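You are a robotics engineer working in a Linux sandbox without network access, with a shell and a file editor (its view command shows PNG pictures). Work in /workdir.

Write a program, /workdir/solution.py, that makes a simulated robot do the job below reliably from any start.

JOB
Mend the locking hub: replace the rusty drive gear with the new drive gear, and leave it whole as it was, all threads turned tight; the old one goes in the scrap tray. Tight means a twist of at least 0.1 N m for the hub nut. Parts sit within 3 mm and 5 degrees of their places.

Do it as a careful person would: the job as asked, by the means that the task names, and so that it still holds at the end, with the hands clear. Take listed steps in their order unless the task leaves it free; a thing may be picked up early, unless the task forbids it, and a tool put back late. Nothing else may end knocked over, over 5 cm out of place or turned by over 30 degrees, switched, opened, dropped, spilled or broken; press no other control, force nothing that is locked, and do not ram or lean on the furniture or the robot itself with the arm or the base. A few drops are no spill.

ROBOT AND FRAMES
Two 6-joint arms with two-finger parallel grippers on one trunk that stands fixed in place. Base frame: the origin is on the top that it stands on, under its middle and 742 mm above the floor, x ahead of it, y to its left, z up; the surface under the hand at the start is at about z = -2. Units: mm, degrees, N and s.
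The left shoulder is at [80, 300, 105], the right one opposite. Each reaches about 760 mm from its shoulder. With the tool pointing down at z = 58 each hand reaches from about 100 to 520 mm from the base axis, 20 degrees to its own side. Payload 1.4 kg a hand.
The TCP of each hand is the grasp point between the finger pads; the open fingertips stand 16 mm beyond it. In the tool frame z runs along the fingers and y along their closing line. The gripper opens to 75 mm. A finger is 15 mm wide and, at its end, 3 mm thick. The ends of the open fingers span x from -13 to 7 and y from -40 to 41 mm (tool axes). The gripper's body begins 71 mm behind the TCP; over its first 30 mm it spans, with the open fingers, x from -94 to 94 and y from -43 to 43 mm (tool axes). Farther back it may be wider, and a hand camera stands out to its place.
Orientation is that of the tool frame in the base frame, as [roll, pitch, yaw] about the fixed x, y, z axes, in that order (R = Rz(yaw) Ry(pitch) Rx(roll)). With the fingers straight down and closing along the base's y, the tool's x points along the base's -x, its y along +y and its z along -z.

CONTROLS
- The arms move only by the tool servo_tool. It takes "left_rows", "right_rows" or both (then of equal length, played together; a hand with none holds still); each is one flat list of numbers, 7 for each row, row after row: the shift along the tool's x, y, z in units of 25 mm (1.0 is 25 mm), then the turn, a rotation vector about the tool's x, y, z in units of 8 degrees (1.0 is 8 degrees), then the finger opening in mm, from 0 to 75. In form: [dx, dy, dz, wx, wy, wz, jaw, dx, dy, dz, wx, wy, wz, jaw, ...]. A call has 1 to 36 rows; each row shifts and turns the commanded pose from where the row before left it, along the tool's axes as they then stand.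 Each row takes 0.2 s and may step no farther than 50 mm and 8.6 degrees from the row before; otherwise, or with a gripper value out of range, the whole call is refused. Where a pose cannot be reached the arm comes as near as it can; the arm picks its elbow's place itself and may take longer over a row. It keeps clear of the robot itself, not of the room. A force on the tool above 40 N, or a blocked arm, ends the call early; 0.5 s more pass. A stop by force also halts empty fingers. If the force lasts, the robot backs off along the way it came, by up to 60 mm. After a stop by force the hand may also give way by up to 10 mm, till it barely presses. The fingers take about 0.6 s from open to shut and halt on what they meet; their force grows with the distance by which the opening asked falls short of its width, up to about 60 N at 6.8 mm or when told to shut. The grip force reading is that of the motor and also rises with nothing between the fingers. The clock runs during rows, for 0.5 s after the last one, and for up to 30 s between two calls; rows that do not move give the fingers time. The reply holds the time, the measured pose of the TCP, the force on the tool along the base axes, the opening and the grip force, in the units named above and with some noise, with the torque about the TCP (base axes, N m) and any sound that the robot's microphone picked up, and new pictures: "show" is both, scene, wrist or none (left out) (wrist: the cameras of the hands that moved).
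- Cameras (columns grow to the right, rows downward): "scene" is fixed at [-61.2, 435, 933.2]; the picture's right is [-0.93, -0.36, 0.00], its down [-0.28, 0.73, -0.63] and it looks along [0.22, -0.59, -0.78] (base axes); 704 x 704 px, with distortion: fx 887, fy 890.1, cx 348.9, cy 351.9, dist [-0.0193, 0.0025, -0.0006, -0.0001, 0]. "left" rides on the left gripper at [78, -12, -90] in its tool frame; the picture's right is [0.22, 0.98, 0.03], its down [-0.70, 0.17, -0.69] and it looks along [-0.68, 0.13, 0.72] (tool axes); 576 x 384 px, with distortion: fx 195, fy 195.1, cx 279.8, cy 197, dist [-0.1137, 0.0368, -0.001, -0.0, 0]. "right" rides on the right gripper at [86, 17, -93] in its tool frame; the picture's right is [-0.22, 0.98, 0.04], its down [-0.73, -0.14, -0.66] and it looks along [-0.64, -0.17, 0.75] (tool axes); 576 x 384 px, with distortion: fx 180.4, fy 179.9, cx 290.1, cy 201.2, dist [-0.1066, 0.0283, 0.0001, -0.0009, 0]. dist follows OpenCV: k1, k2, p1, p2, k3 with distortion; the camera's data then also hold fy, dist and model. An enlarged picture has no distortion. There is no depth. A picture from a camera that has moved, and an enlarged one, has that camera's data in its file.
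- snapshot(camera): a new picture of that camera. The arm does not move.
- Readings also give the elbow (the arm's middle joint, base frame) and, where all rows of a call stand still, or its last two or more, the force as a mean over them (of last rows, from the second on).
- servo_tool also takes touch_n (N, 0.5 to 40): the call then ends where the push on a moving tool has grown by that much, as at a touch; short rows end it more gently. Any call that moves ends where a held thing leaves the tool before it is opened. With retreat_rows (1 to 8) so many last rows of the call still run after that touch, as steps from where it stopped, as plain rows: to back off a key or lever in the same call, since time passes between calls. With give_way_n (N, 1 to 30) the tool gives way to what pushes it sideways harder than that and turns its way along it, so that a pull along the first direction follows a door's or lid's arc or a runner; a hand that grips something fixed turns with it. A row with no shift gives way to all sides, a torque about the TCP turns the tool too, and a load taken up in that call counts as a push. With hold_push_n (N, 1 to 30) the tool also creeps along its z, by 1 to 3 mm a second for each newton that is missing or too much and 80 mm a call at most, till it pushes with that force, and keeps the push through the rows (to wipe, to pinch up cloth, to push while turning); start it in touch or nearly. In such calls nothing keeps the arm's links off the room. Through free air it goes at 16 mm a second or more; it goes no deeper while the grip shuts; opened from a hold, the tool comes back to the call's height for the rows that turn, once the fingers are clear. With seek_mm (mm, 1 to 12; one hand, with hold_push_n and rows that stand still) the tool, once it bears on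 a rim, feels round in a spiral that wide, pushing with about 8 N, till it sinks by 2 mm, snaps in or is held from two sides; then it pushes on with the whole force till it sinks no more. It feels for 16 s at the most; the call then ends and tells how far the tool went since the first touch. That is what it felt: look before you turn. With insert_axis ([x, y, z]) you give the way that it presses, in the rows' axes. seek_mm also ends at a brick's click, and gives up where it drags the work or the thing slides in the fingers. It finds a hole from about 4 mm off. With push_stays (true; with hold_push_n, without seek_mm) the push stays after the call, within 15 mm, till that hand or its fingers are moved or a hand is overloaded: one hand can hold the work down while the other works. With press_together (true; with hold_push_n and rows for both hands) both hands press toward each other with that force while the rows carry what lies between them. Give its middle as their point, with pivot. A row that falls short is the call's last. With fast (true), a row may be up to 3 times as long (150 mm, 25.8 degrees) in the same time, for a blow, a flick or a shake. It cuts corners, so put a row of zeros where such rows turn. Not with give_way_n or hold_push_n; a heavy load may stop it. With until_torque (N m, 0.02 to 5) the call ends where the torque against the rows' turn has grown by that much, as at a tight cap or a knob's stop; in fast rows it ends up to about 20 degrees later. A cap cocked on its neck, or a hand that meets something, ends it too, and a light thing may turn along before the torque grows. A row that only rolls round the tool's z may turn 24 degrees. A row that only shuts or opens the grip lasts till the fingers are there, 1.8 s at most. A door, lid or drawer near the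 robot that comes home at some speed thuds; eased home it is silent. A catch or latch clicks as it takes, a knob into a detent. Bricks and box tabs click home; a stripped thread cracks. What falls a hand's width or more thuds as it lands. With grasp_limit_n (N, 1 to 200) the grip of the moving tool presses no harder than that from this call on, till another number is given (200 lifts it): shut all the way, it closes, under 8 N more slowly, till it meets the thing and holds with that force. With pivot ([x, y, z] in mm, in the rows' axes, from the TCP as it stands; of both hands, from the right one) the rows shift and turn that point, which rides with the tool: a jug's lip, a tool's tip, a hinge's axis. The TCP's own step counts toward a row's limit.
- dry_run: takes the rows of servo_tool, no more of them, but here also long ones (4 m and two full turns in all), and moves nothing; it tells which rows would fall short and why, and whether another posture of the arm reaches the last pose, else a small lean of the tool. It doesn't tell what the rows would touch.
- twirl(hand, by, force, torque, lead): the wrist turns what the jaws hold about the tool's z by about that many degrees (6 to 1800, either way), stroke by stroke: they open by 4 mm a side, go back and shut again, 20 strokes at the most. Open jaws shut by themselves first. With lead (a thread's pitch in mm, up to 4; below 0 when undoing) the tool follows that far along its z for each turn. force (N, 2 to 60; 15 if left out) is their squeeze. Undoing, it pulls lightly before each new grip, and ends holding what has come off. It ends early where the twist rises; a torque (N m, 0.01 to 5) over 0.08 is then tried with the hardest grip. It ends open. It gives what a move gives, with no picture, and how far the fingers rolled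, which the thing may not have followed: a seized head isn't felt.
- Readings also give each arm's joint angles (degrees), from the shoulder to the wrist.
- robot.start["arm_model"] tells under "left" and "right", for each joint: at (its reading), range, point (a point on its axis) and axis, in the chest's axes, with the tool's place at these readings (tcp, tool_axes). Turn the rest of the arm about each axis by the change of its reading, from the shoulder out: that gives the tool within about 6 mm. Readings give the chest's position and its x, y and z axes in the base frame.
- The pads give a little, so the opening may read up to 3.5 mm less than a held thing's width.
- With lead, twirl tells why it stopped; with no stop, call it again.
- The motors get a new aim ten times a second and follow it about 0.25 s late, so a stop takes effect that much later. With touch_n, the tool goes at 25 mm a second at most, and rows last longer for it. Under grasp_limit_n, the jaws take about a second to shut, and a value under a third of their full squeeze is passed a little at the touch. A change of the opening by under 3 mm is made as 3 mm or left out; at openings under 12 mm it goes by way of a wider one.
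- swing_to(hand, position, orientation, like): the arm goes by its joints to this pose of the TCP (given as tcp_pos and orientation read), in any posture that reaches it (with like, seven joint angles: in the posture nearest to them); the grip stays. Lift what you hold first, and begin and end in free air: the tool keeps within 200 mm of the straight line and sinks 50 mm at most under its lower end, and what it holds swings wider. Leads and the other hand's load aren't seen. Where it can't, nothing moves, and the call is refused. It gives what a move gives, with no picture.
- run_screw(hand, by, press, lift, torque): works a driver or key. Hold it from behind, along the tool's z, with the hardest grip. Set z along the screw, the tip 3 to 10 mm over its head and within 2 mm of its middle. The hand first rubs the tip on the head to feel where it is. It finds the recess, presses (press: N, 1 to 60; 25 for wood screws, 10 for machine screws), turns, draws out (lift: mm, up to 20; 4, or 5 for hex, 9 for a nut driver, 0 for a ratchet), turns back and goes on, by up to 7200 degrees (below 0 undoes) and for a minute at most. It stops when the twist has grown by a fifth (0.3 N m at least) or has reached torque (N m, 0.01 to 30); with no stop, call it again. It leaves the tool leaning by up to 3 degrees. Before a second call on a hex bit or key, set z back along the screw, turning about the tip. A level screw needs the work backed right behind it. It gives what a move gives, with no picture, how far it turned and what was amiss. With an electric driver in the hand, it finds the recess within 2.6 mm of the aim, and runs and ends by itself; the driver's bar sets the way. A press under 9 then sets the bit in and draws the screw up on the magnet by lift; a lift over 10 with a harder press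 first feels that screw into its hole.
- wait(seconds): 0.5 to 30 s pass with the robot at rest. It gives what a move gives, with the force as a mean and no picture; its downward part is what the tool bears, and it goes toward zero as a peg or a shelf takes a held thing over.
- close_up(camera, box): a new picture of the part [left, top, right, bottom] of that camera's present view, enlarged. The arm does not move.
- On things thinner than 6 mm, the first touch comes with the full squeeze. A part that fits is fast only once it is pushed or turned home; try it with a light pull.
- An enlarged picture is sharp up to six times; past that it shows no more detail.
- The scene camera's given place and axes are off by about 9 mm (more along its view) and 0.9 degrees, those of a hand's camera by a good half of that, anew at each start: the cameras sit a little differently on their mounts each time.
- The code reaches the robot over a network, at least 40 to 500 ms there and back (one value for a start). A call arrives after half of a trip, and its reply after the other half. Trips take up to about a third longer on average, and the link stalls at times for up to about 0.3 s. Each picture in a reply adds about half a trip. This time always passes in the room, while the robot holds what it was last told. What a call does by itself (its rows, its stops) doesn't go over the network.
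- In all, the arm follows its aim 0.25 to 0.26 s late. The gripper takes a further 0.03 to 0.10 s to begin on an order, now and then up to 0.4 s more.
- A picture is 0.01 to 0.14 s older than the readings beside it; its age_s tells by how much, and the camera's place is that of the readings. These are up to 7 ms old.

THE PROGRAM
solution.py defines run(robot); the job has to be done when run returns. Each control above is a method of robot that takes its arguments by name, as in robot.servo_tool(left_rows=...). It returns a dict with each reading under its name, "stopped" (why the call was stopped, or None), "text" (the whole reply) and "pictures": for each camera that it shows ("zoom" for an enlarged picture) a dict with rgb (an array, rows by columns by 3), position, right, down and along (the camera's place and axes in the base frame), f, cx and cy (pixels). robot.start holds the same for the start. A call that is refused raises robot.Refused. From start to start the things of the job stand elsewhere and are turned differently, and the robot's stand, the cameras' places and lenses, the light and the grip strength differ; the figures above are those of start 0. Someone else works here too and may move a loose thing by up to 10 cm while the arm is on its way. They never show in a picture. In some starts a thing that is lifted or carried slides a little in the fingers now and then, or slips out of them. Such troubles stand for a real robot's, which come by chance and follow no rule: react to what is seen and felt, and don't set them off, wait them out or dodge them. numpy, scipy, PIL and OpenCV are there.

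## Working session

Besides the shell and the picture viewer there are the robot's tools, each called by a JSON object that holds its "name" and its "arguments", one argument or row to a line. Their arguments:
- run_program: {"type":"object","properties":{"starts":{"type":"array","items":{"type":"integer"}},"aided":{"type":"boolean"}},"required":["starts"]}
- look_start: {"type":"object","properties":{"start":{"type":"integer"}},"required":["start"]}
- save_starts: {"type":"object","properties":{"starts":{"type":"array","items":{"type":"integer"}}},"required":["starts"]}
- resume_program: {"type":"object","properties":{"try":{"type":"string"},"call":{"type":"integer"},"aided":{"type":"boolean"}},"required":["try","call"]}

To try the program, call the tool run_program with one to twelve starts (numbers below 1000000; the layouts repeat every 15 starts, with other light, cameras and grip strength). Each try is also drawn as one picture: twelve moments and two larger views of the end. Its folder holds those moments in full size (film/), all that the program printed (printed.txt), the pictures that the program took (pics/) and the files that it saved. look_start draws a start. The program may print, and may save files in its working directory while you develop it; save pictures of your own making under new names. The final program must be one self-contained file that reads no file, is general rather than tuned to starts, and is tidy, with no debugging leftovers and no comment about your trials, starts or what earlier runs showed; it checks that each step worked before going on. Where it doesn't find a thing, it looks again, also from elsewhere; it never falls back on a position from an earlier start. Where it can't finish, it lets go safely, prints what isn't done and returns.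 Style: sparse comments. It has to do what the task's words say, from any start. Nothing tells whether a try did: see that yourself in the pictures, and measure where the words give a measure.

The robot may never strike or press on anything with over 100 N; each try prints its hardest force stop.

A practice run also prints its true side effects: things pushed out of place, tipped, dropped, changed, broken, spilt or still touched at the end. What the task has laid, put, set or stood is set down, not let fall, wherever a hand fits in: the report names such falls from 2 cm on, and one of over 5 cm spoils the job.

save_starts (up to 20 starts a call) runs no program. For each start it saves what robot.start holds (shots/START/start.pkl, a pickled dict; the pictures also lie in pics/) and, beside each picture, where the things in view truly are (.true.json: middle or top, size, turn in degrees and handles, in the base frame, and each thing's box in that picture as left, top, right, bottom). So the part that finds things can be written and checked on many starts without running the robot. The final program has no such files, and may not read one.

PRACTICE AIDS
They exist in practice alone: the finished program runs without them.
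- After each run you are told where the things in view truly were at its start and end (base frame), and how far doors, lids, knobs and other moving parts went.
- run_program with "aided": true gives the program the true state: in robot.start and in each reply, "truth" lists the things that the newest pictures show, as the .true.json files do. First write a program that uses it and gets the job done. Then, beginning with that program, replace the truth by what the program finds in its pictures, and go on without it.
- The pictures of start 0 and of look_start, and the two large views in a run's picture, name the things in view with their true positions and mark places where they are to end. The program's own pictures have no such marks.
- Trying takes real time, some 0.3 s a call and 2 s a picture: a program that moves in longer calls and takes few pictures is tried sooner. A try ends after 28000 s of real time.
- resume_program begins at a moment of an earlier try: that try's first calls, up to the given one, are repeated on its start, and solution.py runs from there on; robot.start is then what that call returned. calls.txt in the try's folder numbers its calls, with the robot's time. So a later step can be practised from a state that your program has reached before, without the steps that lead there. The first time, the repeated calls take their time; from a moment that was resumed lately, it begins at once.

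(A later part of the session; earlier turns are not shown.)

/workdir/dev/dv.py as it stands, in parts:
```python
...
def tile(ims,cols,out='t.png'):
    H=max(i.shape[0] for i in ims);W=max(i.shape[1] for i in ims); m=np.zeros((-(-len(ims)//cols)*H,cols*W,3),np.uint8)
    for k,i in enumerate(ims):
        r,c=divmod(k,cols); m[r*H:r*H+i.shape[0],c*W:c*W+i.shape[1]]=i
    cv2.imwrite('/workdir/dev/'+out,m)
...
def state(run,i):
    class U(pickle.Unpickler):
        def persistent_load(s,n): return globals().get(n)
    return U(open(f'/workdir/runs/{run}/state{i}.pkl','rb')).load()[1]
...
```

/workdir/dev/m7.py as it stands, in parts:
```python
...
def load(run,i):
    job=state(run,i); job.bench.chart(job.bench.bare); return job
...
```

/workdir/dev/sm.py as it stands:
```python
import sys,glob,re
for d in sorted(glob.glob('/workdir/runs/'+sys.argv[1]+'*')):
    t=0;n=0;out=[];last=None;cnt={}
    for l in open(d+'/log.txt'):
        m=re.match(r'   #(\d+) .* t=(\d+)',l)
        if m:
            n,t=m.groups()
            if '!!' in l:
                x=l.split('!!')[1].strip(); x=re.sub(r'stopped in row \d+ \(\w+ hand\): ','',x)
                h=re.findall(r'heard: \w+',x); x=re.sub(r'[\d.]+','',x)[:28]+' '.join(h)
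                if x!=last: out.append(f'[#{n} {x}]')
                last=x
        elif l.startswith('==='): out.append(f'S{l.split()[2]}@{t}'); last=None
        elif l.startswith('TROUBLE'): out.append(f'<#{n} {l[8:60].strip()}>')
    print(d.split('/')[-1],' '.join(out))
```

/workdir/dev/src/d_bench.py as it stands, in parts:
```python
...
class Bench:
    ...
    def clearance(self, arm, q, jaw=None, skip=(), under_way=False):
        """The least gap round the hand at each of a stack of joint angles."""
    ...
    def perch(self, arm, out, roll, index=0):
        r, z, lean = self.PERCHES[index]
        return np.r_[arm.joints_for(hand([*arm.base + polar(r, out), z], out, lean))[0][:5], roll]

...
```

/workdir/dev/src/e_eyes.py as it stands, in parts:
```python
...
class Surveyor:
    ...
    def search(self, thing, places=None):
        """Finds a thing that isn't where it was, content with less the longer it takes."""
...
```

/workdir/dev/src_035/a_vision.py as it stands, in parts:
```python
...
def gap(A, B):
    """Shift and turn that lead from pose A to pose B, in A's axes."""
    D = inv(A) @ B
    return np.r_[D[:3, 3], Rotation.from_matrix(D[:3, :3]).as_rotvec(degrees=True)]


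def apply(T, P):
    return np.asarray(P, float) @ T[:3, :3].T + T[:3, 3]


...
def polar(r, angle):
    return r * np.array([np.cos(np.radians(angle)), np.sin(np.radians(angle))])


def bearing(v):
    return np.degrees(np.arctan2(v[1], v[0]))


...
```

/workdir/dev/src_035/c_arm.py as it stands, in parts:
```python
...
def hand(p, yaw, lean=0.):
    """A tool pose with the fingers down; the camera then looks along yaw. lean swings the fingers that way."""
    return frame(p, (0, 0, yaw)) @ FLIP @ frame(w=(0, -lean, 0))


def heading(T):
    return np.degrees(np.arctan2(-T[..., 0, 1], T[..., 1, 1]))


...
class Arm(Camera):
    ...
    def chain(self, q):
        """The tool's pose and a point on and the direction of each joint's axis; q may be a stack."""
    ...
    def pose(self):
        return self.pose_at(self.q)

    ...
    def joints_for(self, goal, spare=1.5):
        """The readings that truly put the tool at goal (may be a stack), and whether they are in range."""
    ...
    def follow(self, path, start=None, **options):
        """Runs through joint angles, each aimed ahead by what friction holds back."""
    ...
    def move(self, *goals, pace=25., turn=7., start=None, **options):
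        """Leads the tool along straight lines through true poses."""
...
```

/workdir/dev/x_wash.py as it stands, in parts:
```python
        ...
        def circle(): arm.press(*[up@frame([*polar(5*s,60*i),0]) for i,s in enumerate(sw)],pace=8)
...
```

```bash
cd /workdir/dev && python3 sm.py 037; grep -v '#miss' ../runs/037_start108/log.txt | sed -n '/^tray/,$p' | cut -c1-200 | sed -E 's/ T=[^ ]+//' | head -90
```

```text
037_start106 S0@0 S1@156 S2@156 S3@663 S4@905 S5@1115 S6@1154 S7@1193 S8@1238 <#719 Stuck("a place is out of the arm's reach") [('instal> S9@1304 S10@1349 S11@1428 [#1202 the torque grew by the amoun] S12@2003 [#1368 the torque grew by the amoun] S13@2301 [#1526 the torque grew by the amoun] S14@2596 S15@2601
037_start107 S0@0 S1@172 S2@172 S3@309 S4@469 S5@628 S6@688 S7@730 S8@774 [#366 the held thing left the tool] <#366 Stuck('the new gear slipped out of the fingers') [('> S9@882 S10@940 <#521 Stuck("the cap doesn't go home") [('install', 1606)]> S11@1109 [#668 the torque grew by the amoun] S12@1359 [#797 the torque grew by the amoun] S13@1604 [#931 the torque grew by the amoun] S14@1869 S15@1874
037_start108 S0@0 S1@147 [#77 left hand out of reach, appr] <#87 Stuck('the fingers missed the new gear') [('bring',> <#98 Stuck('the fingers missed the new gear') [('bring',> <#109 Stuck('the fingers missed the new gear') [('bring',> <#120 Stuck('the fingers missed the new gear') [('bring',> <#131 Stuck('the fingers missed the new gear') [('bring',> <#142 Stuck('the fingers missed the new gear') [('bring',> <#153 Stuck('the fingers missed the new gear') [('bring',> SGIVEUP@249
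037_start109 S0@0 S1@144 S2@144 S3@277 [#216 the held thing left the tool] <#216 Stuck('the nut slipped out of the fingers') [('remov> S4@522 S5@728 S6@766 S7@806 S8@848 S9@903 S10@953 S11@1021 [#732 the torque grew by the amoun] S12@1245 [#862 the torque grew by the amoun] S13@1535 [#1077 the torque grew by the amoun] S14@1785 S15@1791
037_start110 S0@0 S1@159 S2@159 S3@337 S4@517 S5@738 S6@780 S7@829 S8@871 S9@949 S10@999 S11@1070 [#696 the torque grew by the amoun] S12@1349 [#846 the torque grew by the amoun] S13@1636 <#1057 Stuck("a place is out of the arm's reach") [('fasten> [#1069 the torque grew by the amoun] S14@2010 S15@2015
037_start112 S0@0 S1@150 S2@150 S3@361 S4@548 S5@716 [#359 the held thing left the tool] <#359 Stuck('the cap slipped out of the fingers') [('remov> S6@767 S7@804 S8@848 S9@920 S10@975 S11@1047 [#711 the torque grew by the amoun] S12@1328 [#849 the torque grew by the amoun] S13@1677 [#1067 the torque grew by the amoun] S14@1941 S15@1951
037_start115 S0@0 S1@146 S2@146 S3@464 S4@730 S5@865 S6@915 S7@948 S8@988 S9@1041 S10@1095 S11@1152 [#1066 the torque grew by the amoun] S12@1574 [#1261 the torque grew by the amoun] S13@1864 [#1395 the torque grew by the amoun] S14@2086 S15@2091
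037_start117 S0@0 S1@149 S2@149 S3@297 S4@475 S5@695 S6@731 S7@766 S8@806 S9@859 S10@903 S11@970 [#706 the torque grew by the amoun] S12@1210 [#820 the torque grew by the amoun] S13@1564 [#1125 the torque grew by the amoun] S14@1850 S15@1854
037_start118 S0@0 S1@152 S2@152 S3@325 S4@488 S5@664 S6@700 S7@738 S8@779 S9@834 S10@881 S11@946 [#649 the torque grew by the amoun] S12@1197 [#787 the torque grew by the amoun] S13@1501 [#979 the torque grew by the amoun] S14@1743 S15@1752
037_start119 S0@0 S1@152 S2@152 S3@310 S4@434 S5@569 S6@632 S7@666 S8@708 S9@772 S10@822 S11@897 [#607 the torque grew by the amoun] S12@1153 [#745 the torque grew by the amoun] S13@1391 [#870 the torque grew by the amoun] S14@1628 S15@1639
tray [ 259.51 -369.67    2.29] 55.84 [187.48 131.1 ]
   #67 se l 36  t=147 p=-44.8,108.9,208.9 o=-179.4,17.2,61.4 F=-0.7,-0.5,0.5 j=74.5 g=0.1
discern new gear left 0.74 [-38.   102.    13.52] [-40.03  98.21  10.  ] 0.68 ('T', [-31.0, 105.0, 8.0], -101.0, 0)
=== step 1 begins after call 69 cpu 28 rss 264
   #70 se l 1 grasp_=200 t=154 p=-44.6,109.1,208.8 o=-179.4,17.1,61.4 F=0.7,0.2,0.7 j=63.7 g=0.1
   #71 se l 14  t=160 p=-56.1,92.7,70.8 o=-176.8,29.4,81.3 F=-1.3,-1.9,0.4 j=63.7 g=0.1
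inspect new gear left 0.06 [ -4.55 -13.42   0.08  -0.08  -0.1    8.77]
   #73 se l 14  t=165 p=-39.9,107.9,208.3 o=-179.6,16.8,62.9 F=0.6,0.6,-1.3 j=74.5 g=0.0
discern new gear left 0.67 [-79.11 140.1   13.52] [-79.   138.48   9.69] 0.56 ('T', [-69.0, 146.0, 8.0], -104.0, 0)
   #76 se l 1 grasp_=200 t=170 p=-39.0,107.5,208.5 o=-179.6,16.9,63.1 F=-0.1,0.4,-0.8 j=63.7 g=0.0
   #77 se l 14  t=171 p=-43.5,107.2,191.5 o=-179.6,16.2,52.7 F=-0.5,-0.9,1.0 j=63.7 g=0.1 !!  left hand out of reach, approached as far as the arm can: row 2 (row 2: the arm would me
inspect new gear left 0.62 [ 1.01 -0.69  0.02 -0.06  0.3  -0.34]
   #79 se l 17  t=172 p=-43.4,107.2,191.5 o=-179.6,16.2,52.7 F=0.2,-0.1,-0.3 j=63.7 g=0.1 !!  left hand out of reach, approached as far as the arm can: row 1 (row 1: the arm would mee
   #80 se l 17  t=173 p=-43.4,107.2,191.5 o=-179.6,16.2,52.7 F=0.7,-1.0,0.5 j=63.7 g=0.0 !!  left hand out of reach, approached as far as the arm can: row 1 (row 1: the arm would me
   #81 se l 17  t=174 p=-43.4,107.2,191.5 o=-179.6,16.2,52.7 F=0.7,-0.6,0.2 j=63.7 g=0.0 !!  left hand out of reach, approached as far as the arm can: row 1 (row 1: the arm would meet t
inspect new gear left 0.59 [-0.01 -0.08  0.41 -0.02 -0.2   0.03]
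   #83 se l 19  t=175 p=-43.4,107.2,191.5 o=-179.6,16.2,52.7 F=-0.1,-1.0,-0.2 j=63.7 g=0.1 !!  left hand out of reach, approached as far as the arm can: row 1 (row 1: the arm would 
   #84 se l 19  t=176 p=-43.4,107.2,191.5 o=-179.6,16.2,52.7 F=-0.1,-1.2,0.4 j=63.7 g=0.0 !!  left hand out of reach, approached as far as the arm can: row 1 (row 1: the arm would mee
   #85 se l 19  t=176 p=-43.4,107.2,191.5 o=-179.6,16.2,52.7 F=0.0,-1.5,0.4 j=63.7 g=0.1 !!  left hand out of reach, approached as far as the arm can: row 1 (row 1: the arm would me
   #86 se l 1 grasp_=200 t=178 p=-44.0,107.5,191.5 o=-179.3,16.2,52.6 F=-0.1,-0.2,0.4 j=0.0 g=39.2
picked new gear 0.0 49.16
   #87 se l 1 grasp_=200 t=179 p=-44.2,107.6,191.5 o=-179.3,16.2,52.6 F=0.5,-1.2,0.4 j=63.0 g=0.0
TROUBLE Stuck('the fingers missed the new gear') [('bring', 1528), ('pick', 1401)]
   #88 se l 13  t=183 p=-44.2,107.6,191.5 o=-179.3,16.2,52.6 F=0.2,-0.4,-0.4 j=63.0 g=0.0 !!  left hand out of reach, approached as far as the arm can: row 1 (row 1: the arm would me
inspect new gear left 0.62 [-0.13 -0.13 -0.38 -0.16  0.15  0.03]
   #90 se l 17  t=184 p=-44.2,107.6,191.5 o=-179.3,16.2,52.6 F=0.3,-0.2,-0.1 j=63.0 g=0.0 !!  left hand out of reach, approached as far as the arm can: row 1 (row 1: the arm would m
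   #91 se l 17  t=185 p=-44.2,107.6,191.5 o=-179.3,16.2,52.6 F=-0.4,-0.7,0.6 j=63.0 g=0.1 !!  left hand out of reach, approached as far as the arm can: row 1 (row 1: the arm would mee
   #92 se l 17  t=186 p=-44.2,107.6,191.5 o=-179.3,16.2,52.6 F=-0.2,0.1,-0.2 j=63.0 g=0.2 !!  left hand out of reach, approached as far as the arm can: row 1 (row 1: the arm would m
inspect new gear left 0.59 [-0.03 -0.03  0.31  0.04 -0.11 -0.01]
   #94 se l 19  t=187 p=-44.2,107.6,191.5 o=-179.3,16.2,52.6 F=0.8,0.1,-0.1 j=63.0 g=0.0 !!  left hand out of reach, approached as far as the arm can: row 1 (row 1: the arm would m
   #95 se l 19  t=188 p=-44.2,107.6,191.5 o=-179.3,16.2,52.6 F=0.2,-0.6,0.4 j=63.0 g=0.1 !!  left hand out of reach, approached as far as the arm can: row 1 (row 1: the arm would mee
   #96 se l 19  t=188 p=-44.2,107.6,191.5 o=-179.3,16.2,52.6 F=0.6,-0.5,-0.3 j=63.0 g=0.0 !!  left hand out of reach, approached as far as the arm can: row 1 (row 1: the arm would mee
   #97 se l 1 grasp_=200 t=190 p=-44.2,107.6,191.5 o=-179.3,16.2,52.7 F=-0.1,0.6,0.0 j=0.0 g=39.0
picked new gear 0.0 49.16
   #98 se l 1 grasp_=200 t=191 p=-44.4,107.7,191.5 o=-179.3,16.2,52.6 F=0.1,0.0,0.4 j=63.7 g=0.0
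TROUBLE Stuck('the fingers missed the new gear') [('bring', 1528), ('pick', 1401)]
   #99 se l 13  t=194 p=-44.4,107.7,191.5 o=-179.3,16.2,52.6 F=-0.5,0.1,-0.3 j=63.7 g=0.1 !!  left hand out of reach, approached as far as the arm can: row 1 (row 1: the arm would mee
inspect new gear left 0.61 [ 0.04 -0.12 -0.15  0.    0.2  -0.03]
   #101 se l 17  t=196 p=-44.4,107.7,191.5 o=-179.3,16.2,52.6 F=-0.5,0.0,-0.5 j=63.7 g=0.0 !!  left hand out of reach, approached as far as the arm can: row 1 (row 1: the arm would m
   #102 se l 17  t=196 p=-44.4,107.7,191.5 o=-179.3,16.2,52.6 F=0.2,-1.0,-0.4 j=63.7 g=0.0 !!  left hand out of reach, approached as far as the arm can: row 1 (row 1: the arm would 
   #103 se l 17  t=197 p=-44.4,107.7,191.5 o=-179.3,16.2,52.6 F=-0.1,-0.2,0.6 j=63.7 g=0.0 !!  left hand out of reach, approached as far as the arm can: row 1 (row 1: the arm would me
inspect new gear left 0.58 [ 0.02 -0.01  0.25  0.03 -0.19 -0.  ]
   #105 se l 19  t=198 p=-44.4,107.7,191.5 o=-179.3,16.2,52.6 F=0.2,-1.0,0.0 j=63.7 g=0.0 !!  left hand out of reach, approached as far as the arm can: row 1 (row 1: the arm would me
   #106 se l 19  t=199 p=-44.4,107.7,191.5 o=-179.3,16.2,52.6 F=-0.2,-0.6,0.5 j=63.7 g=0.1 !!  left hand out of reach, approached as far as the arm can: row 1 (row 1: the arm would 
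   #107 se l 19  t=200 p=-44.4,107.7,191.5 o=-179.3,16.2,52.6 F=0.5,0.4,-0.3 j=63.7 g=0.1 !!  left hand out of reach, approached as far as the arm can: row 1 (row 1: the arm would me
   #108 se l 1 grasp_=200 t=201 p=-44.2,107.6,191.5 o=-179.3,16.2,52.6 F=0.5,-0.8,-0.3 j=0.0 g=38.9
picked new gear 0.0 49.16
   #109 se l 1 grasp_=200 t=203 p=-44.2,107.6,191.5 o=-179.3,16.2,52.7 F=0.6,-0.8,0.0 j=63.0 g=0.1
TROUBLE Stuck('the fingers missed the new gear') [('bring', 1528), ('pick', 1401)]
   #110 se l 13  t=206 p=-44.2,107.6,191.5 o=-179.3,16.2,52.7 F=0.7,0.1,0.1 j=63.0 g=0.1 !!  left hand out of reach, approached as far as the arm can: row 1 (row 1: the arm would me
inspect new gear left 0.61 [-0.04  0.29 -0.46 -0.02  0.12  0.14]
   #112 se l 17  t=207 p=-44.2,107.6,191.5 o=-179.3,16.2,52.7 F=0.6,-0.2,0.2 j=63.0 g=0.0 !!  left hand out of reach, approached as far as the arm can: row 1 (row 1: the arm would mee
   #113 se l 17  t=208 p=-44.2,107.6,191.5 o=-179.3,16.2,52.7 F=-0.4,0.1,0.4 j=63.0 g=0.0 !!  left hand out of reach, approached as far as the arm can: row 1 (row 1: the arm would meet
   #114 se l 17  t=209 p=-44.2,107.6,191.5 o=-179.3,16.2,52.7 F=0.7,0.4,0.0 j=63.0 g=0.2 !!  left hand out of reach, approached as far as the arm can: row 1 (row 1: the arm would mee
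inspect new gear left 0.59 [-0.11 -0.04  0.48  0.08 -0.09 -0.01]
   #116 se l 19  t=210 p=-44.2,107.6,191.5 o=-179.3,16.2,52.7 F=-0.3,0.5,-0.5 j=63.0 g=0.0 !!  left hand out of reach, approached as far as the arm can: row 1 (row 1: the arm would 
   #117 se l 19  t=211 p=-44.2,107.6,191.5 o=-179.3,16.2,52.7 F=-0.4,-0.5,0.7 j=63.0 g=0.1 !!  left hand out of reach, approached as far as the arm can: row 1 (row 1: the arm would 
   #118 se l 19  t=212 p=-44.2,107.6,191.5 o=-179.3,16.2,52.7 F=1.0,0.7,0.4 j=63.0 g=0.1 !!  left hand out of reach, approached as far as the arm can: row 1 (row 1: the arm would meet 
   #119 se l 1 grasp_=200 t=213 p=-44.4,107.7,191.5 o=-179.3,16.2,52.6 F=0.4,-0.6,-0.9 j=0.0 g=39.5
picked new gear 0.0 49.16
   #120 se l 1 grasp_=200 t=214 p=-44.1,107.6,191.5 o=-179.3,16.2,52.6 F=0.0,0.4,0.1 j=62.8 g=0.0
TROUBLE Stuck('the fingers missed the new gear') [('bring', 1528), ('pick', 1401)]
   #121 se l 13  t=217 p=-44.1,107.6,191.5 o=-179.3,16.2,52.6 F=0.5,0.1,1.0 j=62.8 g=0.0 !!  left hand out of reach, approached as far as the arm can: row 1 (row 1: the arm would m
inspect new gear left 0.62 [ 0.04 -0.16 -0.15 -0.14  0.08  0.01]
   #123 se l 17  t=219 p=-44.1,107.6,191.5 o=-179.3,16.2,52.6 F=0.4,-0.9,-0.1 j=62.8 g=0.2 !!  left hand out of reach, approached as far as the arm can: row 1 (row 1: the arm would mee
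   #124 se l 17  t=220 p=-44.1,107.6,191.5 o=-179.3,16.2,52.6 F=0.4,0.3,0.5 j=62.8 g=0.1 !!  left hand out of reach, approached as far as the arm can: row 1 (row 1: the arm would me
   #125 se l 17  t=220 p=-44.1,107.6,191.5 o=-179.3,16.2,52.6 F=0.4,-0.2,0.2 j=62.8 g=0.1 !!  left hand out of reach, approached as far as the arm can: row 1 (row 1: the arm would m
inspect new gear left 0.59 [ 0.06 -0.02  0.11 -0.02 -0.13 -0.03]
   #127 se l 19  t=222 p=-44.1,107.6,191.5 o=-179.3,16.2,52.6 F=-0.1,0.5,0.5 j=62.8 g=0.2 !!  left hand out of reach, approached as far as the arm can: row 1 (row 1: the arm would me
   #128 se l 19  t=222 p=-44.1,107.6,191.5 o=-179.3,16.2,52.6 F=0.9,0.3,0.1 j=62.8 g=0.1 !!  left hand out of reach, approached as far as the arm can: row 1 (row 1: the arm would me
   #129 se l 19  t=223 p=-44.1,107.6,191.5 o=-179.3,16.2,52.6 F=-0.1,0.3,-0.5 j=62.8 g=0.1 !!  left hand out of reach, approached as far as the arm can: row 1 (row 1: the arm would m
   #130 se l 1 grasp_=200 t=224 p=-44.3,107.7,191.5 o=-179.3,16.2,52.6 F=0.1,-0.8,0.4 j=0.0 g=35.8
picked new gear 0.0 49.16
   #131 se l 1 grasp_=200 t=226 p=-44.2,107.6,191.5 o=-179.3,16.2,52.7 F=0.2,0.1,0.2 j=63.0 g=0.1
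TROUBLE Stuck('the fingers missed the new gear') [('bring', 1528), ('pick', 1401)]
   #132 se l 13  t=229 p=-44.2,107.6,191.5 o=-179.3,16.2,52.7 F=0.0,-0.4,0.9 j=63.0 g=0.1 !!  left hand out of reach, approached as far as the arm can: row 1 (row 1: the arm would m
inspect new gear left 0.63 [-0.02  0.18 -0.39 -0.02  0.16 -0.01]
   #134 se l 17  t=230 p=-44.2,107.6,191.5 o=-179.3,16.2,52.7 F=-0.5,0.3,0.2 j=63.0 g=0.0 !!  left hand out of reach, approached as far as the arm can: row 1 (row 1: the arm would meet
   #135 se l 17  t=231 p=-44.2,107.6,191.5 o=-179.3,16.2,52.7 F=-0.6,-0.5,-0.2 j=63.0 g=0.0 !!  left hand out of reach, approached as far as the arm can: row 1 (row 1: the arm would 
   #136 se l 17  t=232 p=-44.2,107.6,191.5 o=-179.3,16.2,52.7 F=0.0,0.0,-0.5 j=63.0 g=0.1 !!  left hand out of reach, approached as far as the arm can: row 1 (row 1: the arm would m
inspect new gear left 0.59 [-0.09 -0.03  0.41  0.1  -0.05  0.  ]
   #138 se l 19  t=233 p=-44.2,107.6,191.5 o=-179.3,16.2,52.7 F=0.4,-0.3,0.4 j=63.0 g=0.0 !!  left hand out of reach, approached as far as the arm can: row 1 (row 1: the arm would mee
   #139 se l 19  t=234 p=-44.2,107.6,191.5 o=-179.3,16.2,52.7 F=-0.2,-0.2,0.4 j=63.0 g=0.1 !!  left hand out of reach, approached as far as the arm can: row 1 (row 1: the arm would m
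   #140 se l 19  t=234 p=-44.2,107.6,191.5 o=-179.3,16.2,52.7 F=-0.1,-0.2,0.4 j=63.0 g=0.1 !!  left hand out of reach, approached as far as the arm can: row 1 (row 1: the arm would 
   #141 se l 1 grasp_=200 t=236 p=-44.1,107.6,191.5 o=-179.3,16.2,52.6 F=-0.2,1.5,-0.6 j=0.0 g=39.4
picked new gear 0.0 49.16
   #142 se l 1 grasp_=200 t=237 p=-44.2,107.6,191.5 o=-179.3,16.2,52.7 F=0.2,-0.2,0.5 j=63.0 g=0.0
TROUBLE Stuck('the fingers missed the new gear') [('bring', 1528), ('pick', 1401)]
   #143 se l 13  t=241 p=-44.2,107.6,191.5 o=-179.3,16.2,52.7 F=1.2,-0.4,0.5 j=63.0 g=0.1 !!  left hand out of reach, approached as far as the arm can: row 1 (row 1: the arm would meet 
inspect new gear left 0.62 [ 0.13  0.09 -0.45  0.06 -0.02  0.01]
```

```bash
cd /workdir/dev && grep -m1 "#77 " ../runs/037_start108/log.txt | sed 's/.*!!//'; grep -h -o "would meet [a-z' ]*" ../runs/*/log.txt | sort | uniq -c; echo; ./lg 037_start112 350 380 b | cut -c1-150; ./lg 037_start112 358 360; echo; ./lg 037_start107 364 367;  ./lg 037_start107 368 400 b | cut -c1-150
```

```text
  left hand out of reach, approached as far as the arm can: row 2 (row 2: the arm would meet the robot's body; short by 8.0 mm and 5.0 degrees)
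    240 would meet the other arm
    120 would meet the robot's body

behold right 0.85 0.83 [-2.41  1.08  0.81 -0.04  0.11 -0.13]
inspect cap right 0.59 [ 0.02 -0.14 -0.08 -0.16  0.07  0.09]
inspect cap right 0.61 [-0.31  0.77  0.09  0.27 -0.13 -0.17]
picked cap 12.3 12.41
TROUBLE Stuck('the cap slipped out of the fingers') [('remove', 1544), ('pick', 1402), ('lift', 1410), ('move', 795), ('follow', 761), ('play', 780)]
behold right 0.79 0.75 [ 0.18  0.76  0.3   0.03 -0.07 -0.03]
inspect cap right 0.17 [ -3.17   1.55  -1.52   0.49   0.19 102.83]
inspect cap right 0.61 [ 0.55  0.27 -0.03  0.06  0.04  0.08]
behold right 0.85 0.84 [ 0.87 -1.13 -0.34  0.05  0.05 -0.2 ]
inspect cap right 0.58 [-0.05 -0.23 -0.07 -0.25  0.04 -0.  ]
inspect cap right 0.6 [ 0.03  0.79  0.26  0.31 -0.16 -0.02]
picked cap 12.3 12.41
inspect cap right 0.66 [ 0.18  1.86  0.87  0.45 -0.08  0.08]
park cap [ 320. -552.] 0
inspect cap right 0.62 [-0.01 -0.01  0.01 -0.02 -0.01  0.09]
#358 se r 1 200 p=178.6,-60.0,130.7 o=-179.0,22.5,-88.1 F=1.0,1.9,0.1 j=12.3 g=52.0
picked cap 12.3 12.41
#359 se r 14  p=177.9,-61.0,166.2 o=-179.0,22.5,-88.0 F=-0.3,-1.2,-0.5 j=0.0 g=40.0 !! stopped in row 7 (right hand): the held thing left the tool; the commanded pose is 
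TROUBLE Stuck('the cap slipped out of the fingers') [('remove', 1544), ('pick', 1402), ('lift', 1410), ('move', 795), ('follow', 761), ('play', 780)]
behold right 0.79 0.75 [ 0.18  0.76  0.3   0.03 -0.07 -0.03]
inspect cap right 0.17 [ -3.17   1.55  -1.52   0.49   0.19 102.83]
inspect cap right 0.61 [ 0.55  0.27 -0.03  0.06  0.04  0.08]

#364 se l 3  p=168.9,332.0,24.0 o=179.2,-30.9,-146.8 F=-0.1,-0.6,-0.4 j=62.0 g=0.1
#365 se l 1 200 p=168.7,331.9,23.5 o=179.3,-30.8,-146.8 F=0.8,0.4,1.4 j=47.2 g=55.0
picked new gear 47.2 47.28
#366 se l 8  p=172.8,332.8,56.2 o=179.1,-30.5,-146.6 F=-0.1,-0.2,-0.8 j=0.0 g=40.3 !! stopped in row 6 (left hand): the held thing left the tool; the commanded pose is no
TROUBLE Stuck('the new gear slipped out of the fingers') [('install', 1596), ('fetch', 1535), ('pick', 1402), ('lift', 1410), ('move', 795), ('follow', 761), ('play', 780
#367 se l 1 200 p=172.7,332.8,56.3 o=179.1,-30.6,-146.5 F=0.0,1.0,-0.3 j=8.0 g=0.1
discern new gear left 0.81 [177.01 333.12  11.31] [175.4  337.57   5.96] 0.78 ('T', [165.0, 335.0, 6.0], -131.0, 0)
inspect new gear left 0.68 [-1.85  0.15  1.65 -0.43  0.49  0.08]
inspect new gear left 0.6 [ 0.04  0.12  0.11 -0.04  0.26  0.03]
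picked new gear 47.2 47.28
inspect new gear left 0.58 [-0.1  -0.38  0.2  -0.23  0.34  0.04]
behold left 0.82 0.8 [ 0.21  1.41 -0.08  0.08  0.13  0.28]
inspect new gear left 0.52 [-0.14  0.4  -0.94 -0.12 -0.55 -0.03]
over seat [   1.27   -2.61   68.7    -1.13   -0.47 -120.71] ('T', [196.0, 121.0, 135.0], 55.0, 1)
behold left 0.82 0.79 [-1.4  -1.08 -0.77 -0.02  0.27 -0.18]
inspect new gear left 0.46 [-0.08  0.11 -0.09  0.19  0.07 -0.07]
over seat [  0.74  -2.17  45.06  -0.28   0.82 120.25] ('T', [199.0, 121.0, 112.0], 176.0, 1)
behold left 0.75 0.7 [ 0.11 -2.88  0.83 -0.26 -0.04 -0.08]
inspect new gear left 0.48 [ 0.05 -0.12  0.07 -0.19  0.02  0.11]
over seat [ 1.85 -0.91 42.35 -0.19 -0.17  0.09] ('T', [199.0, 123.0, 109.0], 56.0, 0)
```

```bash
cd /workdir/dev && ./lg 037_start107 470 560 b | cut -c1-150; echo; ./lg 037_start106 716 722 | cut -c1-150; grep TROUBLE ../runs/037_start106/log.txt ../runs/037_start110/log.txt;  ./lg 037_start110 1052 1058 | cut -c1-150
```

```text
picked cap 12.2 12.33
inspect cap left 0.58 [ 0.36 -0.26  1.21 -0.18  1.41  0.53]
behold left 0.86 0.84 [ 0.48 -1.2   0.39 -0.21  0.16  0.3 ]
inspect cap left 0.57 [-0.23 -0.03  0.03 -0.04  0.23  0.1 ]
over seat [-5.63  5.59 67.2   1.93  1.09 -0.53] ('T', [203.0, 124.0, 154.0], -95.0, 2)
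behold left 0.86 0.85 [-0.22 -0.57  0.19  0.02 -0.03 -0.03]
inspect cap left 0.59 [-0.03  0.17  0.04  0.08 -0.   -0.1 ]
over seat [ 1.14  1.18 71.32  0.28 -0.17 -0.08] ('T', [208.0, 120.0, 158.0], -94.0, 1)
behold left 0.86 0.85 [ 0.06 -0.48 -0.06 -0.03 -0.03 -0.15]
inspect cap left 0.57 [ 0.04 -0.   -0.01  0.01 -0.05  0.05]
over seat [ 0.08  1.6  67.84  0.29  0.    0.26] ('T', [208.0, 120.0, 155.0], -94.0, 1)
lowered 5.97
lowered 5.38
lowered 5.54
lowered 5.33
lowered 5.3
TROUBLE Stuck("the cap doesn't go home") [('install', 1606)]
behold left 0.87 0.86 [ 0.26  0.38  0.11  0.04 -0.1   0.04]
inspect cap left 0.56 [-0.46  1.51 -5.17  1.24  0.37 -0.29]
over seat [ 1.39  2.27 66.27  1.32  0.45 -0.09] ('T', [209.0, 120.0, 153.0], -94.0, 2)
behold left 0.88 0.86 [-0.77 -0.22 -0.16 -0.05  0.16 -0.16]
inspect cap left 0.58 [ 0.14 -0.32 -0.22 -0.08 -0.13  0.23]
over seat [ 1.03  0.07 72.   -0.06 -0.52  0.46] ('T', [208.0, 119.0, 159.0], -94.0, 0)
behold left 0.87 0.86 [ 0.92  0.24  0.02  0.02 -0.04  0.33]
inspect cap left 0.58 [-0.06  0.05  0.02 -0.    0.04 -0.04]
over seat [-0.99 -0.31 67.31  0.    0.22 -0.46] ('T', [206.0, 119.0, 154.0], -95.0, 0)
lowered -0.52
behold left 0.82 0.79 [ 0.4   0.48 -0.02  0.18 -0.08  0.07]
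inspect cap left 0.56 [ 0.02  0.25  0.17 -0.16 -0.06  0.04]
seated [ 0.02  0.25  0.17 -0.16 -0.06  0.04] ('T', [207.0, 119.0, 87.0], -94.0, 0)

#717 se l 3  p=207.5,-126.1,24.0 o=179.0,-4.0,173.6 F=0.5,-1.5,0.0 j=61.2 g=0.0
#718 se l 2  p=207.4,-126.7,25.8 o=179.1,-4.0,173.6 F=-1.5,0.7,-0.1 j=61.2 g=0.1
#719 se l 1 200 p=208.4,-126.8,26.0 o=179.2,-3.9,173.7 F=0.0,-1.7,0.8 j=46.1 g=58.6
picked new gear 46.1 46.26
TROUBLE Stuck("a place is out of the arm's reach") [('install', 1596), ('fetch', 1535), ('pick', 1402), ('lift', 1410), ('move', 794)]
#720 se l 5  p=209.4,-128.5,56.0 o=179.6,-3.7,173.6 F=-1.7,2.7,-2.0 j=46.1 g=57.5
#721 se l 16  p=145.4,59.7,150.2 o=-178.1,-3.6,114.8 F=-0.8,-0.1,-0.6 j=46.1 g=58.2
behold left 0.8 0.79 [ 0.03 -1.01  0.18 -0.1   0.03 -0.12]
inspect new gear left 0.52 [ 0.12  0.56 -0.49 -0.58 -0.22  0.12]
over seat [ 0.01  1.58 67.03 -0.78  0.28 -0.2 ] ('T', [142.0, 49.0, 133.0], 52.0, 1)
../runs/037_start106/log.txt:TROUBLE Stuck("a place is out of the arm's reach") [('install', 1596), ('fetch', 1535), ('pick', 1402), ('lift', 1410), ('move', 794)]
../runs/037_start110/log.txt:TROUBLE Stuck("a place is out of the arm's reach") [('fasten', 1726), ('cinch', 1738), ('press', 799), ('move', 794)]
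#1052 se r 2  p=162.0,-196.0,109.6 o=-176.6,0.9,101.4 F=-0.5,-0.3,1.0 j=11.5 g=53.6
#1053 se r 2  p=162.2,-196.1,109.6 o=-176.7,1.4,99.5 F=0.2,-0.3,0.3 j=11.5 g=53.1
#1054 se r 2  p=162.1,-196.1,109.5 o=-176.8,1.6,97.6 F=0.5,0.5,-0.1 j=11.5 g=53.4
#1055 se r 2  p=162.1,-196.2,109.4 o=-176.9,1.7,95.7 F=0.5,-0.5,-0.7 j=11.5 g=53.2
#1056 se r 2  p=162.4,-196.4,109.3 o=-176.9,1.6,93.9 F=0.2,1.1,-0.3 j=11.5 g=52.1
#1057 se r 2  p=162.5,-196.7,109.3 o=-176.9,1.6,92.9 F=-0.9,0.9,0.3 j=11.5 g=52.9
TROUBLE Stuck("a place is out of the arm's reach") [('fasten', 1726), ('cinch', 1738), ('press', 799), ('move', 794)]
#1058 se r 1 200 p=162.7,-196.7,109.3 o=-176.9,1.6,92.5 F=-0.3,0.9,0.0 j=19.5 g=0.0
```

```bash
cd /workdir/dev && grep "would meet the robot" ../runs/*/log.txt | sed -E 's/.*runs\/([^/]*)\/log.txt: *(#[0-9]+) se (.) .* p=([^ ]*) o=([^ ]*) .*short by(.*)/\1 \3 \4 \5 \6/' | awk '{split($3,a,",");k=$1 int(a[1]/10) int(a[2]/10) int(a[3]/10)} !s[k]++' | cut -c1-140 | head -30; ./lg 037_start109 212 217 | cut -c1-160; grep -n "dry_run" *.py | head -5
```

```text
016_start2 l 173.0,320.1,77.5 -177.5,1.4,111.7  22.0 mm and 1.0 degrees)
../runs/026_start2/log.txt:left hand would fall short: row 17, 18, 19, 20, 21, 22, 23, 24, 25, 26 (row 17: the arm would meet the robot's bo
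../runs/026_start2/log.txt:D 25 -25 -120 left hand would fall short: row 17, 18, 19, 20, 21, 22, 23, 24, 25, 26 (row 17: the arm would meet 
../runs/026_start2/log.txt:D 25 0 -120 left hand would fall short: row 14, 15, 16, 17, 18, 19, 20, 21, 22, 23, 24, 25, 26 (row 14: the arm w
../runs/026_start2/log.txt:D 25 25 -100 left hand would fall short: row 18, 19, 20, 21, 22, 23, 24, 25, 26 (row 18: the arm would meet the r
037_start108 l -43.5,107.2,191.5 -179.6,16.2,52.7  8.0 mm and 5.0 degrees)
#212 se r 5  p=126.1,-89.8,146.0 o=-178.6,-0.1,15.1 F=-0.2,-1.0,-1.0 j=13.3 g=37.1
pulled 7.99
#213 se r 2  p=125.9,-89.4,150.9 o=-178.5,-0.1,15.2 F=0.3,0.0,-0.3 j=13.3 g=37.0
inspect nut right 0.49 [ 1.36 -0.04  0.59  0.12  0.04 -1.29]
#215 se r 36  p=269.7,-298.3,103.8 o=-179.8,5.4,-168.9 F=-0.5,0.6,-0.1 j=13.3 g=37.0
#216 se r 17  p=264.4,-334.2,87.5 o=178.8,3.8,161.5 F=-0.8,0.1,1.4 j=0.0 g=2.0 !! stopped in row 6 (right hand): the held thing left the tool; the commanded pos
TROUBLE Stuck('the nut slipped out of the fingers') [('remove', 1547), ('park', 1508), ('travel', 1030), ('go', 1024), ('lead', 1020), ('follow', 761), ('play',
#217 se r 1 200 p=264.5,-334.0,87.7 o=178.8,3.8,161.6 F=0.7,0.2,-0.4 j=8.1 g=0.0
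x_dry.py:13:                r=SPY.r.dry_run(left_rows=[float(x) for row in rows for x in (*row[:3]/25,*row[3:]/8,62)])
```

```bash
cd /workdir/dev && cat > x_dry2.py <<'E'
def extra(job):
    import re
    b=job.bench; out=[]; rng=np.random.default_rng(int(abs(SPY.start['left_tcp_pos'][2])*10))
    for arm in job.arms:
        o=bearing(arm.pose[:2,3]-arm.base); arm.move(hand([*arm.base+polar(210,o),150],o))
    for arm in job.arms:
        sg=np.sign(arm.base[1]); arm.follow(np.linspace(arm.q,b.perch(arm,60*sg,0),15)[1:])
    for arm in job.arms:
        sg=np.sign(arm.base[1]); arm.follow(np.linspace(arm.q,b.perch(arm,-20*sg,0),20)[1:])
        for start in (-20,-130):
            if start==-130: arm.follow(np.linspace(arm.q,b.perch(arm,start*sg,0),24)[1:])
            n=0
            while n<170:
                o=sg*(rng.uniform(-110,-30) if start==-20 else rng.uniform(-150,-70)); r=rng.uniform(110,360)
                T=hand([*arm.base+polar(r,o),rng.uniform(15,260)],o+rng.uniform(-120,120),rng.uniform(-35,35))
                q,ok=arm.joints_for(T,3)
                if not ok: continue
                n+=1; path=np.linspace(arm.aim,q,37); P=arm.chain(path)[0]
                rows=[gap(a,c) for a,c in zip(P,P[1:])]
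                t=SPY.r.dry_run(**{arm.side+'_rows':[float(x) for row in rows for x in (*row[:3]/25,*row[3:]/8,62)]})['text']
                out.append((arm.side,path,t))
        arm.follow(np.linspace(arm.q,b.perch(arm,60*sg,0),40)[1:])
    pickle.dump(out,open('dry.pkl','wb'))
E
./mk None 0 x_dry2.py
```

```text
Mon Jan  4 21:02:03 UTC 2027
```

{"name": "run_program", "arguments": {
  "starts": [108],
  "aided": true
}}

```text
start 108: the program ran to its end; ended at 114 s after 692 calls; force stops 0; side effects: none; picture: runs/038_start108/film.png
truly, at the start (base frame, mm): new drive gear middle [-31.0, 105.0, 8.0], turned -101.0 degrees; hub cap middle [173.0, -36.0, 92.0], turned -80.0 degrees; hub nut middle [204.0, -31.0, 117.0], turned 115.0 degrees; hub nut middle [139.0, -7.0, 117.0], turned 3.0 degrees; hub nut middle [151.0, -75.0, 116.0], turned 11.0 degrees; scrap top [267.0, -374.0, 0.0], turned -35.0 degrees; scrap tray middle [267.0, -374.0, 10.0], turned -35.0 degrees; washer rest middle [237.0, 207.0, 10.0], turned -111.0 degrees; brake cleaner can middle [455.0, 524.0, 95.0], turned -26.0 degrees; brake cleaner can cap middle [455.0, 524.0, 188.0], turned -26.0 degrees; leaflet middle [471.0, 7.0, 127.0], turned -76.0 degrees; wheel studs box middle [656.0, -433.0, 21.0], turned -66.0 degrees
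truly, at the end (base frame, mm): new drive gear middle [-31.0, 105.0, 8.0], turned -101.0 degrees; hub cap middle [173.0, -36.0, 92.0], turned -80.0 degrees; hub nut middle [204.0, -31.0, 117.0], turned 115.0 degrees; hub nut middle [139.0, -7.0, 117.0], turned 3.0 degrees; hub nut middle [151.0, -75.0, 116.0], turned 11.0 degrees; scrap top [267.0, -374.0, 0.0], turned -35.0 degrees; scrap tray middle [267.0, -374.0, 10.0], turned -35.0 degrees; brake cleaner can cap middle [455.0, 524.0, 188.0], turned -26.0 degrees; brake cleaner can middle [455.0, 524.0, 95.0], turned -26.0 degrees; washer rest middle [237.0, 207.0, 10.0], turned -111.0 degrees
```

```bash
cd /workdir/dev && cat > m9.py <<'E'
from dv import *
import re,collections
D=pickle.load(open('../runs/038_start108/dry.pkl','rb')); job=state('038_start108',0); A={a.side:a for a in job.arms}
print(collections.Counter(re.sub(r'[\d.,]+ ?','',t)[:130] for _,_,t in D).most_common(8))
S=[]
for side,path,t in D:
    m=re.search(r'\(row (\d+): ([^;]*);',t); k=int(m[1]) if m else 37
    for i in range(max(1,k-36),min(k,36)+1):
        if i<k: S.append((side,path[i],0))
        elif 'body' in m[2]: S.append((side,path[i],1))
pickle.dump(S,open('body.pkl','wb'))
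for side in A:
    arm=A[side]; q=np.array([s[1] for s in S if s[0]==side]); bad=np.array([s[2] for s in S if s[0]==side])>0
    g=job.bench.clearance(arm,q[bad],62); T=arm.chain(q[bad])[0]
    print(side,len(q),bad.sum(),(g>.8).sum())
    for t,qq,gg in list(zip(T[g>.8],q[bad][g>.8],g[g>.8]))[:16]: print(t[:3,3].round(),round(float(heading(t))),qq.round(),round(gg,1))
E
python3 m9.py
```

```text
[('every row is in reach', 390), ("left hand would fall short: row (row : the arm would meet the robot's body; short by mm and degrees; no clear posture reaches the ", 119), ("right hand would fall short: row (row : the arm would meet the robot's body; short by mm and degrees; no clear posture reaches the", 114), ("left hand would fall short: row (row : the arm would meet the robot's body; short by mm and degrees; another posture of the arm re", 30), ("right hand would fall short: row (row : the arm would meet the robot's body; short by mm and degrees; another posture of the arm r", 27)]
left 9837 149 90
[ 86. 151.  71.] -162 [115.  -9. 134.  70. 111. -43.] 25.8
[ 57. 166.  69.] -137 [ 91. -35. 140.  64.  79. -45.] 0.9
[ 59. 160.  73.] -169 [102. -29. 138.  69.  86. -66.] 7.8
[ 69. 162.  73.] -33 [ 62.  -5. 129.  74.  77.  26.] 44.9
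[-54.  94. 156.] -138 [126.  -1.  98.  80.  96. -12.] 24.1
[-68. 106. 162.] -135 [121. -14. 108.  69.  83. -12.] 30.2
[-62. 120. 192.] -114 [122. -10.  98.  82.  89.   8.] 26.9
[-95.  85. 158.] -124 [125.   3.  94.  77.  90.   2.] 36.6
[-66. 112. 189.] -120 [123. -10.  98.  79.  90.   3.] 29.0
[-42. 113. 196.] -139 [122. -11.  97.  84.  91. -17.] 27.8
[-73. 125. 168.] -88 [124. -10. 103.  79.  94.  36.] 26.1
[-37. 112. 175.] -96 [117. -13. 104.  78.  94.  21.] 5.2
[-79. 116. 183.] -109 [125.  -8.  98.  79.  91.  16.] 33.4
[-53. 147. 159.] -111 [120. -11. 107.  81.  86.  10.] 30.5
[-57. 106. 167.] -96 [124. -10. 103.  76. 101.  27.] 18.8
[-59. 113. 188.] -115 [122. -10.  98.  80.  91.   7.] 23.7
right 9724 141 95
[ 117. -169.   67.] 158 [ 69. -28. 138.  71.  78. -89.] 8.3
[  79. -142.   32.] -2 [ 63. -19. 143.  57.  85.  66.] 28.6
[ 100. -176.   74.] 130 [ 85. -28. 137.  68.  89. -45.] 8.2
[ 131. -141.   35.] 172 [108.  -5. 144.  55. 120. -60.] 4.5
[  33. -145.   38.] 32 [ 86. -18. 140.  58.  89.  53.] 33.5
[ 129. -179.   33.] 106 [ 66. -26. 145.  56.  85. -40.] 2.9
[-33. -96. 179.] 151 [124. -11. 102.  78.  95. -28.] 22.4
[-120.  -27.   74.] 169 [128.  16.  97.  63.  88. -41.] 15.5
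[ -84. -113.  208.] 147 [125.  -9.  93.  82.  81. -20.] 48.8
[ -51. -111.  198.] 140 [122. -10.  96.  83.  87. -18.] 30.3
[ -48. -106.  185.] 123 [119. -14. 102.  76.  88.  -4.] 17.3
[ -63. -109.  178.] 107 [124. -10. 101.  78.  96.  16.] 24.3
[ -27. -113.  184.] 144 [118. -13. 101.  82.  87. -26.] 21.2
[ -37. -118.  166.] 139 [116. -16. 108.  75.  82. -22.] 18.9
[ -67. -119.  185.] 126 [125.  -7.  97.  82.  90.  -0.] 36.9
[ -46. -117.  194.] 131 [121. -12.  99.  82.  89. -10.] 26.8
```

```bash
cd /workdir/dev && cat > m10.py <<'E'
from dv import *
from scipy.spatial import cKDTree
S=pickle.load(open('body.pkl','rb')); job=state('038_start108',0); A={a.side:a for a in job.arms}
B=[];bad=[];Q=[];G=[]
for side,arm in A.items():
    q=np.array([s[1] for s in S if s[0]==side]); bd=np.array([s[2] for s in S if s[0]==side])>0
    T,pts,ax=arm.chain(q); P=np.concatenate([pts[:,2:],(T@[0,0,0,1])[:,None,:3],(T@[*arm.mount[:3,3],1])[:,None,:3],(T@[-90,0,-90,1])[:,None,:3],(T@[-30,0,-100,1])[:,None,:3],(pts[:,2:3]+pts[:,3:4])/2],1)
    P[...,1]*=np.sign(arm.base[1]); B.append(P);bad.append(bd);Q.append(q); G.append(np.concatenate([job.bench.clearance(arm,x,62) for x in np.array_split(q,20)]))
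B,bad,Q,G=map(np.concatenate,(B,bad,Q,G))
names='elbow w1 w2 w3 tcp cam back wrist mid'.split()
print(A['left'].points, A['left'].tool[:3,3], apply(inv(A['left'].tool),A['left'].points[3:]))
ims=[]
for k in (1,2,3,4,5,6):
  for a,b,o in ((0,1,(260,60)),):
    im=np.full((460,560,3),255,np.uint8)
    for sel,col in ((~bad,(190,190,190)),(bad&(G<=.8),(0,160,0)),(bad&(G>.8)&(Q[:,2]>=115),(255,0,0)),(bad&(G>.8)&(Q[:,2]<115),(0,0,255))):
        for p in B[sel,k]: cv2.circle(im,(int(p[a]+o[0]),int(460-p[b]-o[1])),2 if col[0]!=190 else 1,col,-1)
    cv2.circle(im,(260,400),34,(0,0,0),1);cv2.circle(im,(320,100),52,(0,0,0),1); cv2.putText(im,names[k],(5,20),0,.7,(0,0,0),2); ims.append(im)
tile(ims,3)
sel=bad&(G>.8)&(Q[:,2]<115); print(B[sel][:12,[0,1,2,3]].round().reshape(-1,12))
E
python3 m10.py
```

```text
[[ 60.  300.   64.3]
 [ 80.  299.8 105.2]
 [192.8 298.8 343.9]
 [444.8 296.6 353.9]
 [483.2 296.2 279.3]
 [443.2 296.3 244.6]] [397.2 295.3 114.3] [[ -43.99   -0.64 -240.29]
 [ -83.51   -0.37 -166.28]
 [ -44.03   -0.03 -130.98]]
[[  50.  286.  369.  -96.   82.  395. -121.   47.  323.  -96.   76.  286.]
 [  84.  340.  361.  -44.  126.  404.  -74.   75.  345.  -64.  100.  300.]
 [  74.  323.  365.  -53.  117.  436.  -81.   72.  371.  -65.  100.  329.]
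 [  41.  274.  369. -103.   70.  401. -131.   31.  332. -110.   60.  293.]
 [  74.  321.  365.  -60.  119.  433.  -90.   73.  369.  -73.   99.  326.]
 [  75.  324.  365.  -54.  121.  440.  -82.   77.  374.  -64.  105.  333.]
 [  74.  322.  365.  -63.  116.  413.  -90.   75.  345.  -69.  102.  304.]
 [  78.  336.  362.  -32.  116.  419.  -56.   69.  354.  -39.   96.  312.]
 [  70.  314.  367.  -69.  113.  427.  -99.   69.  361.  -80.   96.  319.]
 [  76.  328.  364.  -50.  113.  401.  -73.   75.  329.  -56.  108.  292.]
 [  75.  322.  365.  -65.  118.  411.  -94.   75.  346.  -70.   97.  305.]
 [  74.  322.  365.  -53.  115.  432.  -81.   70.  368.  -65.   97.  325.]]
```

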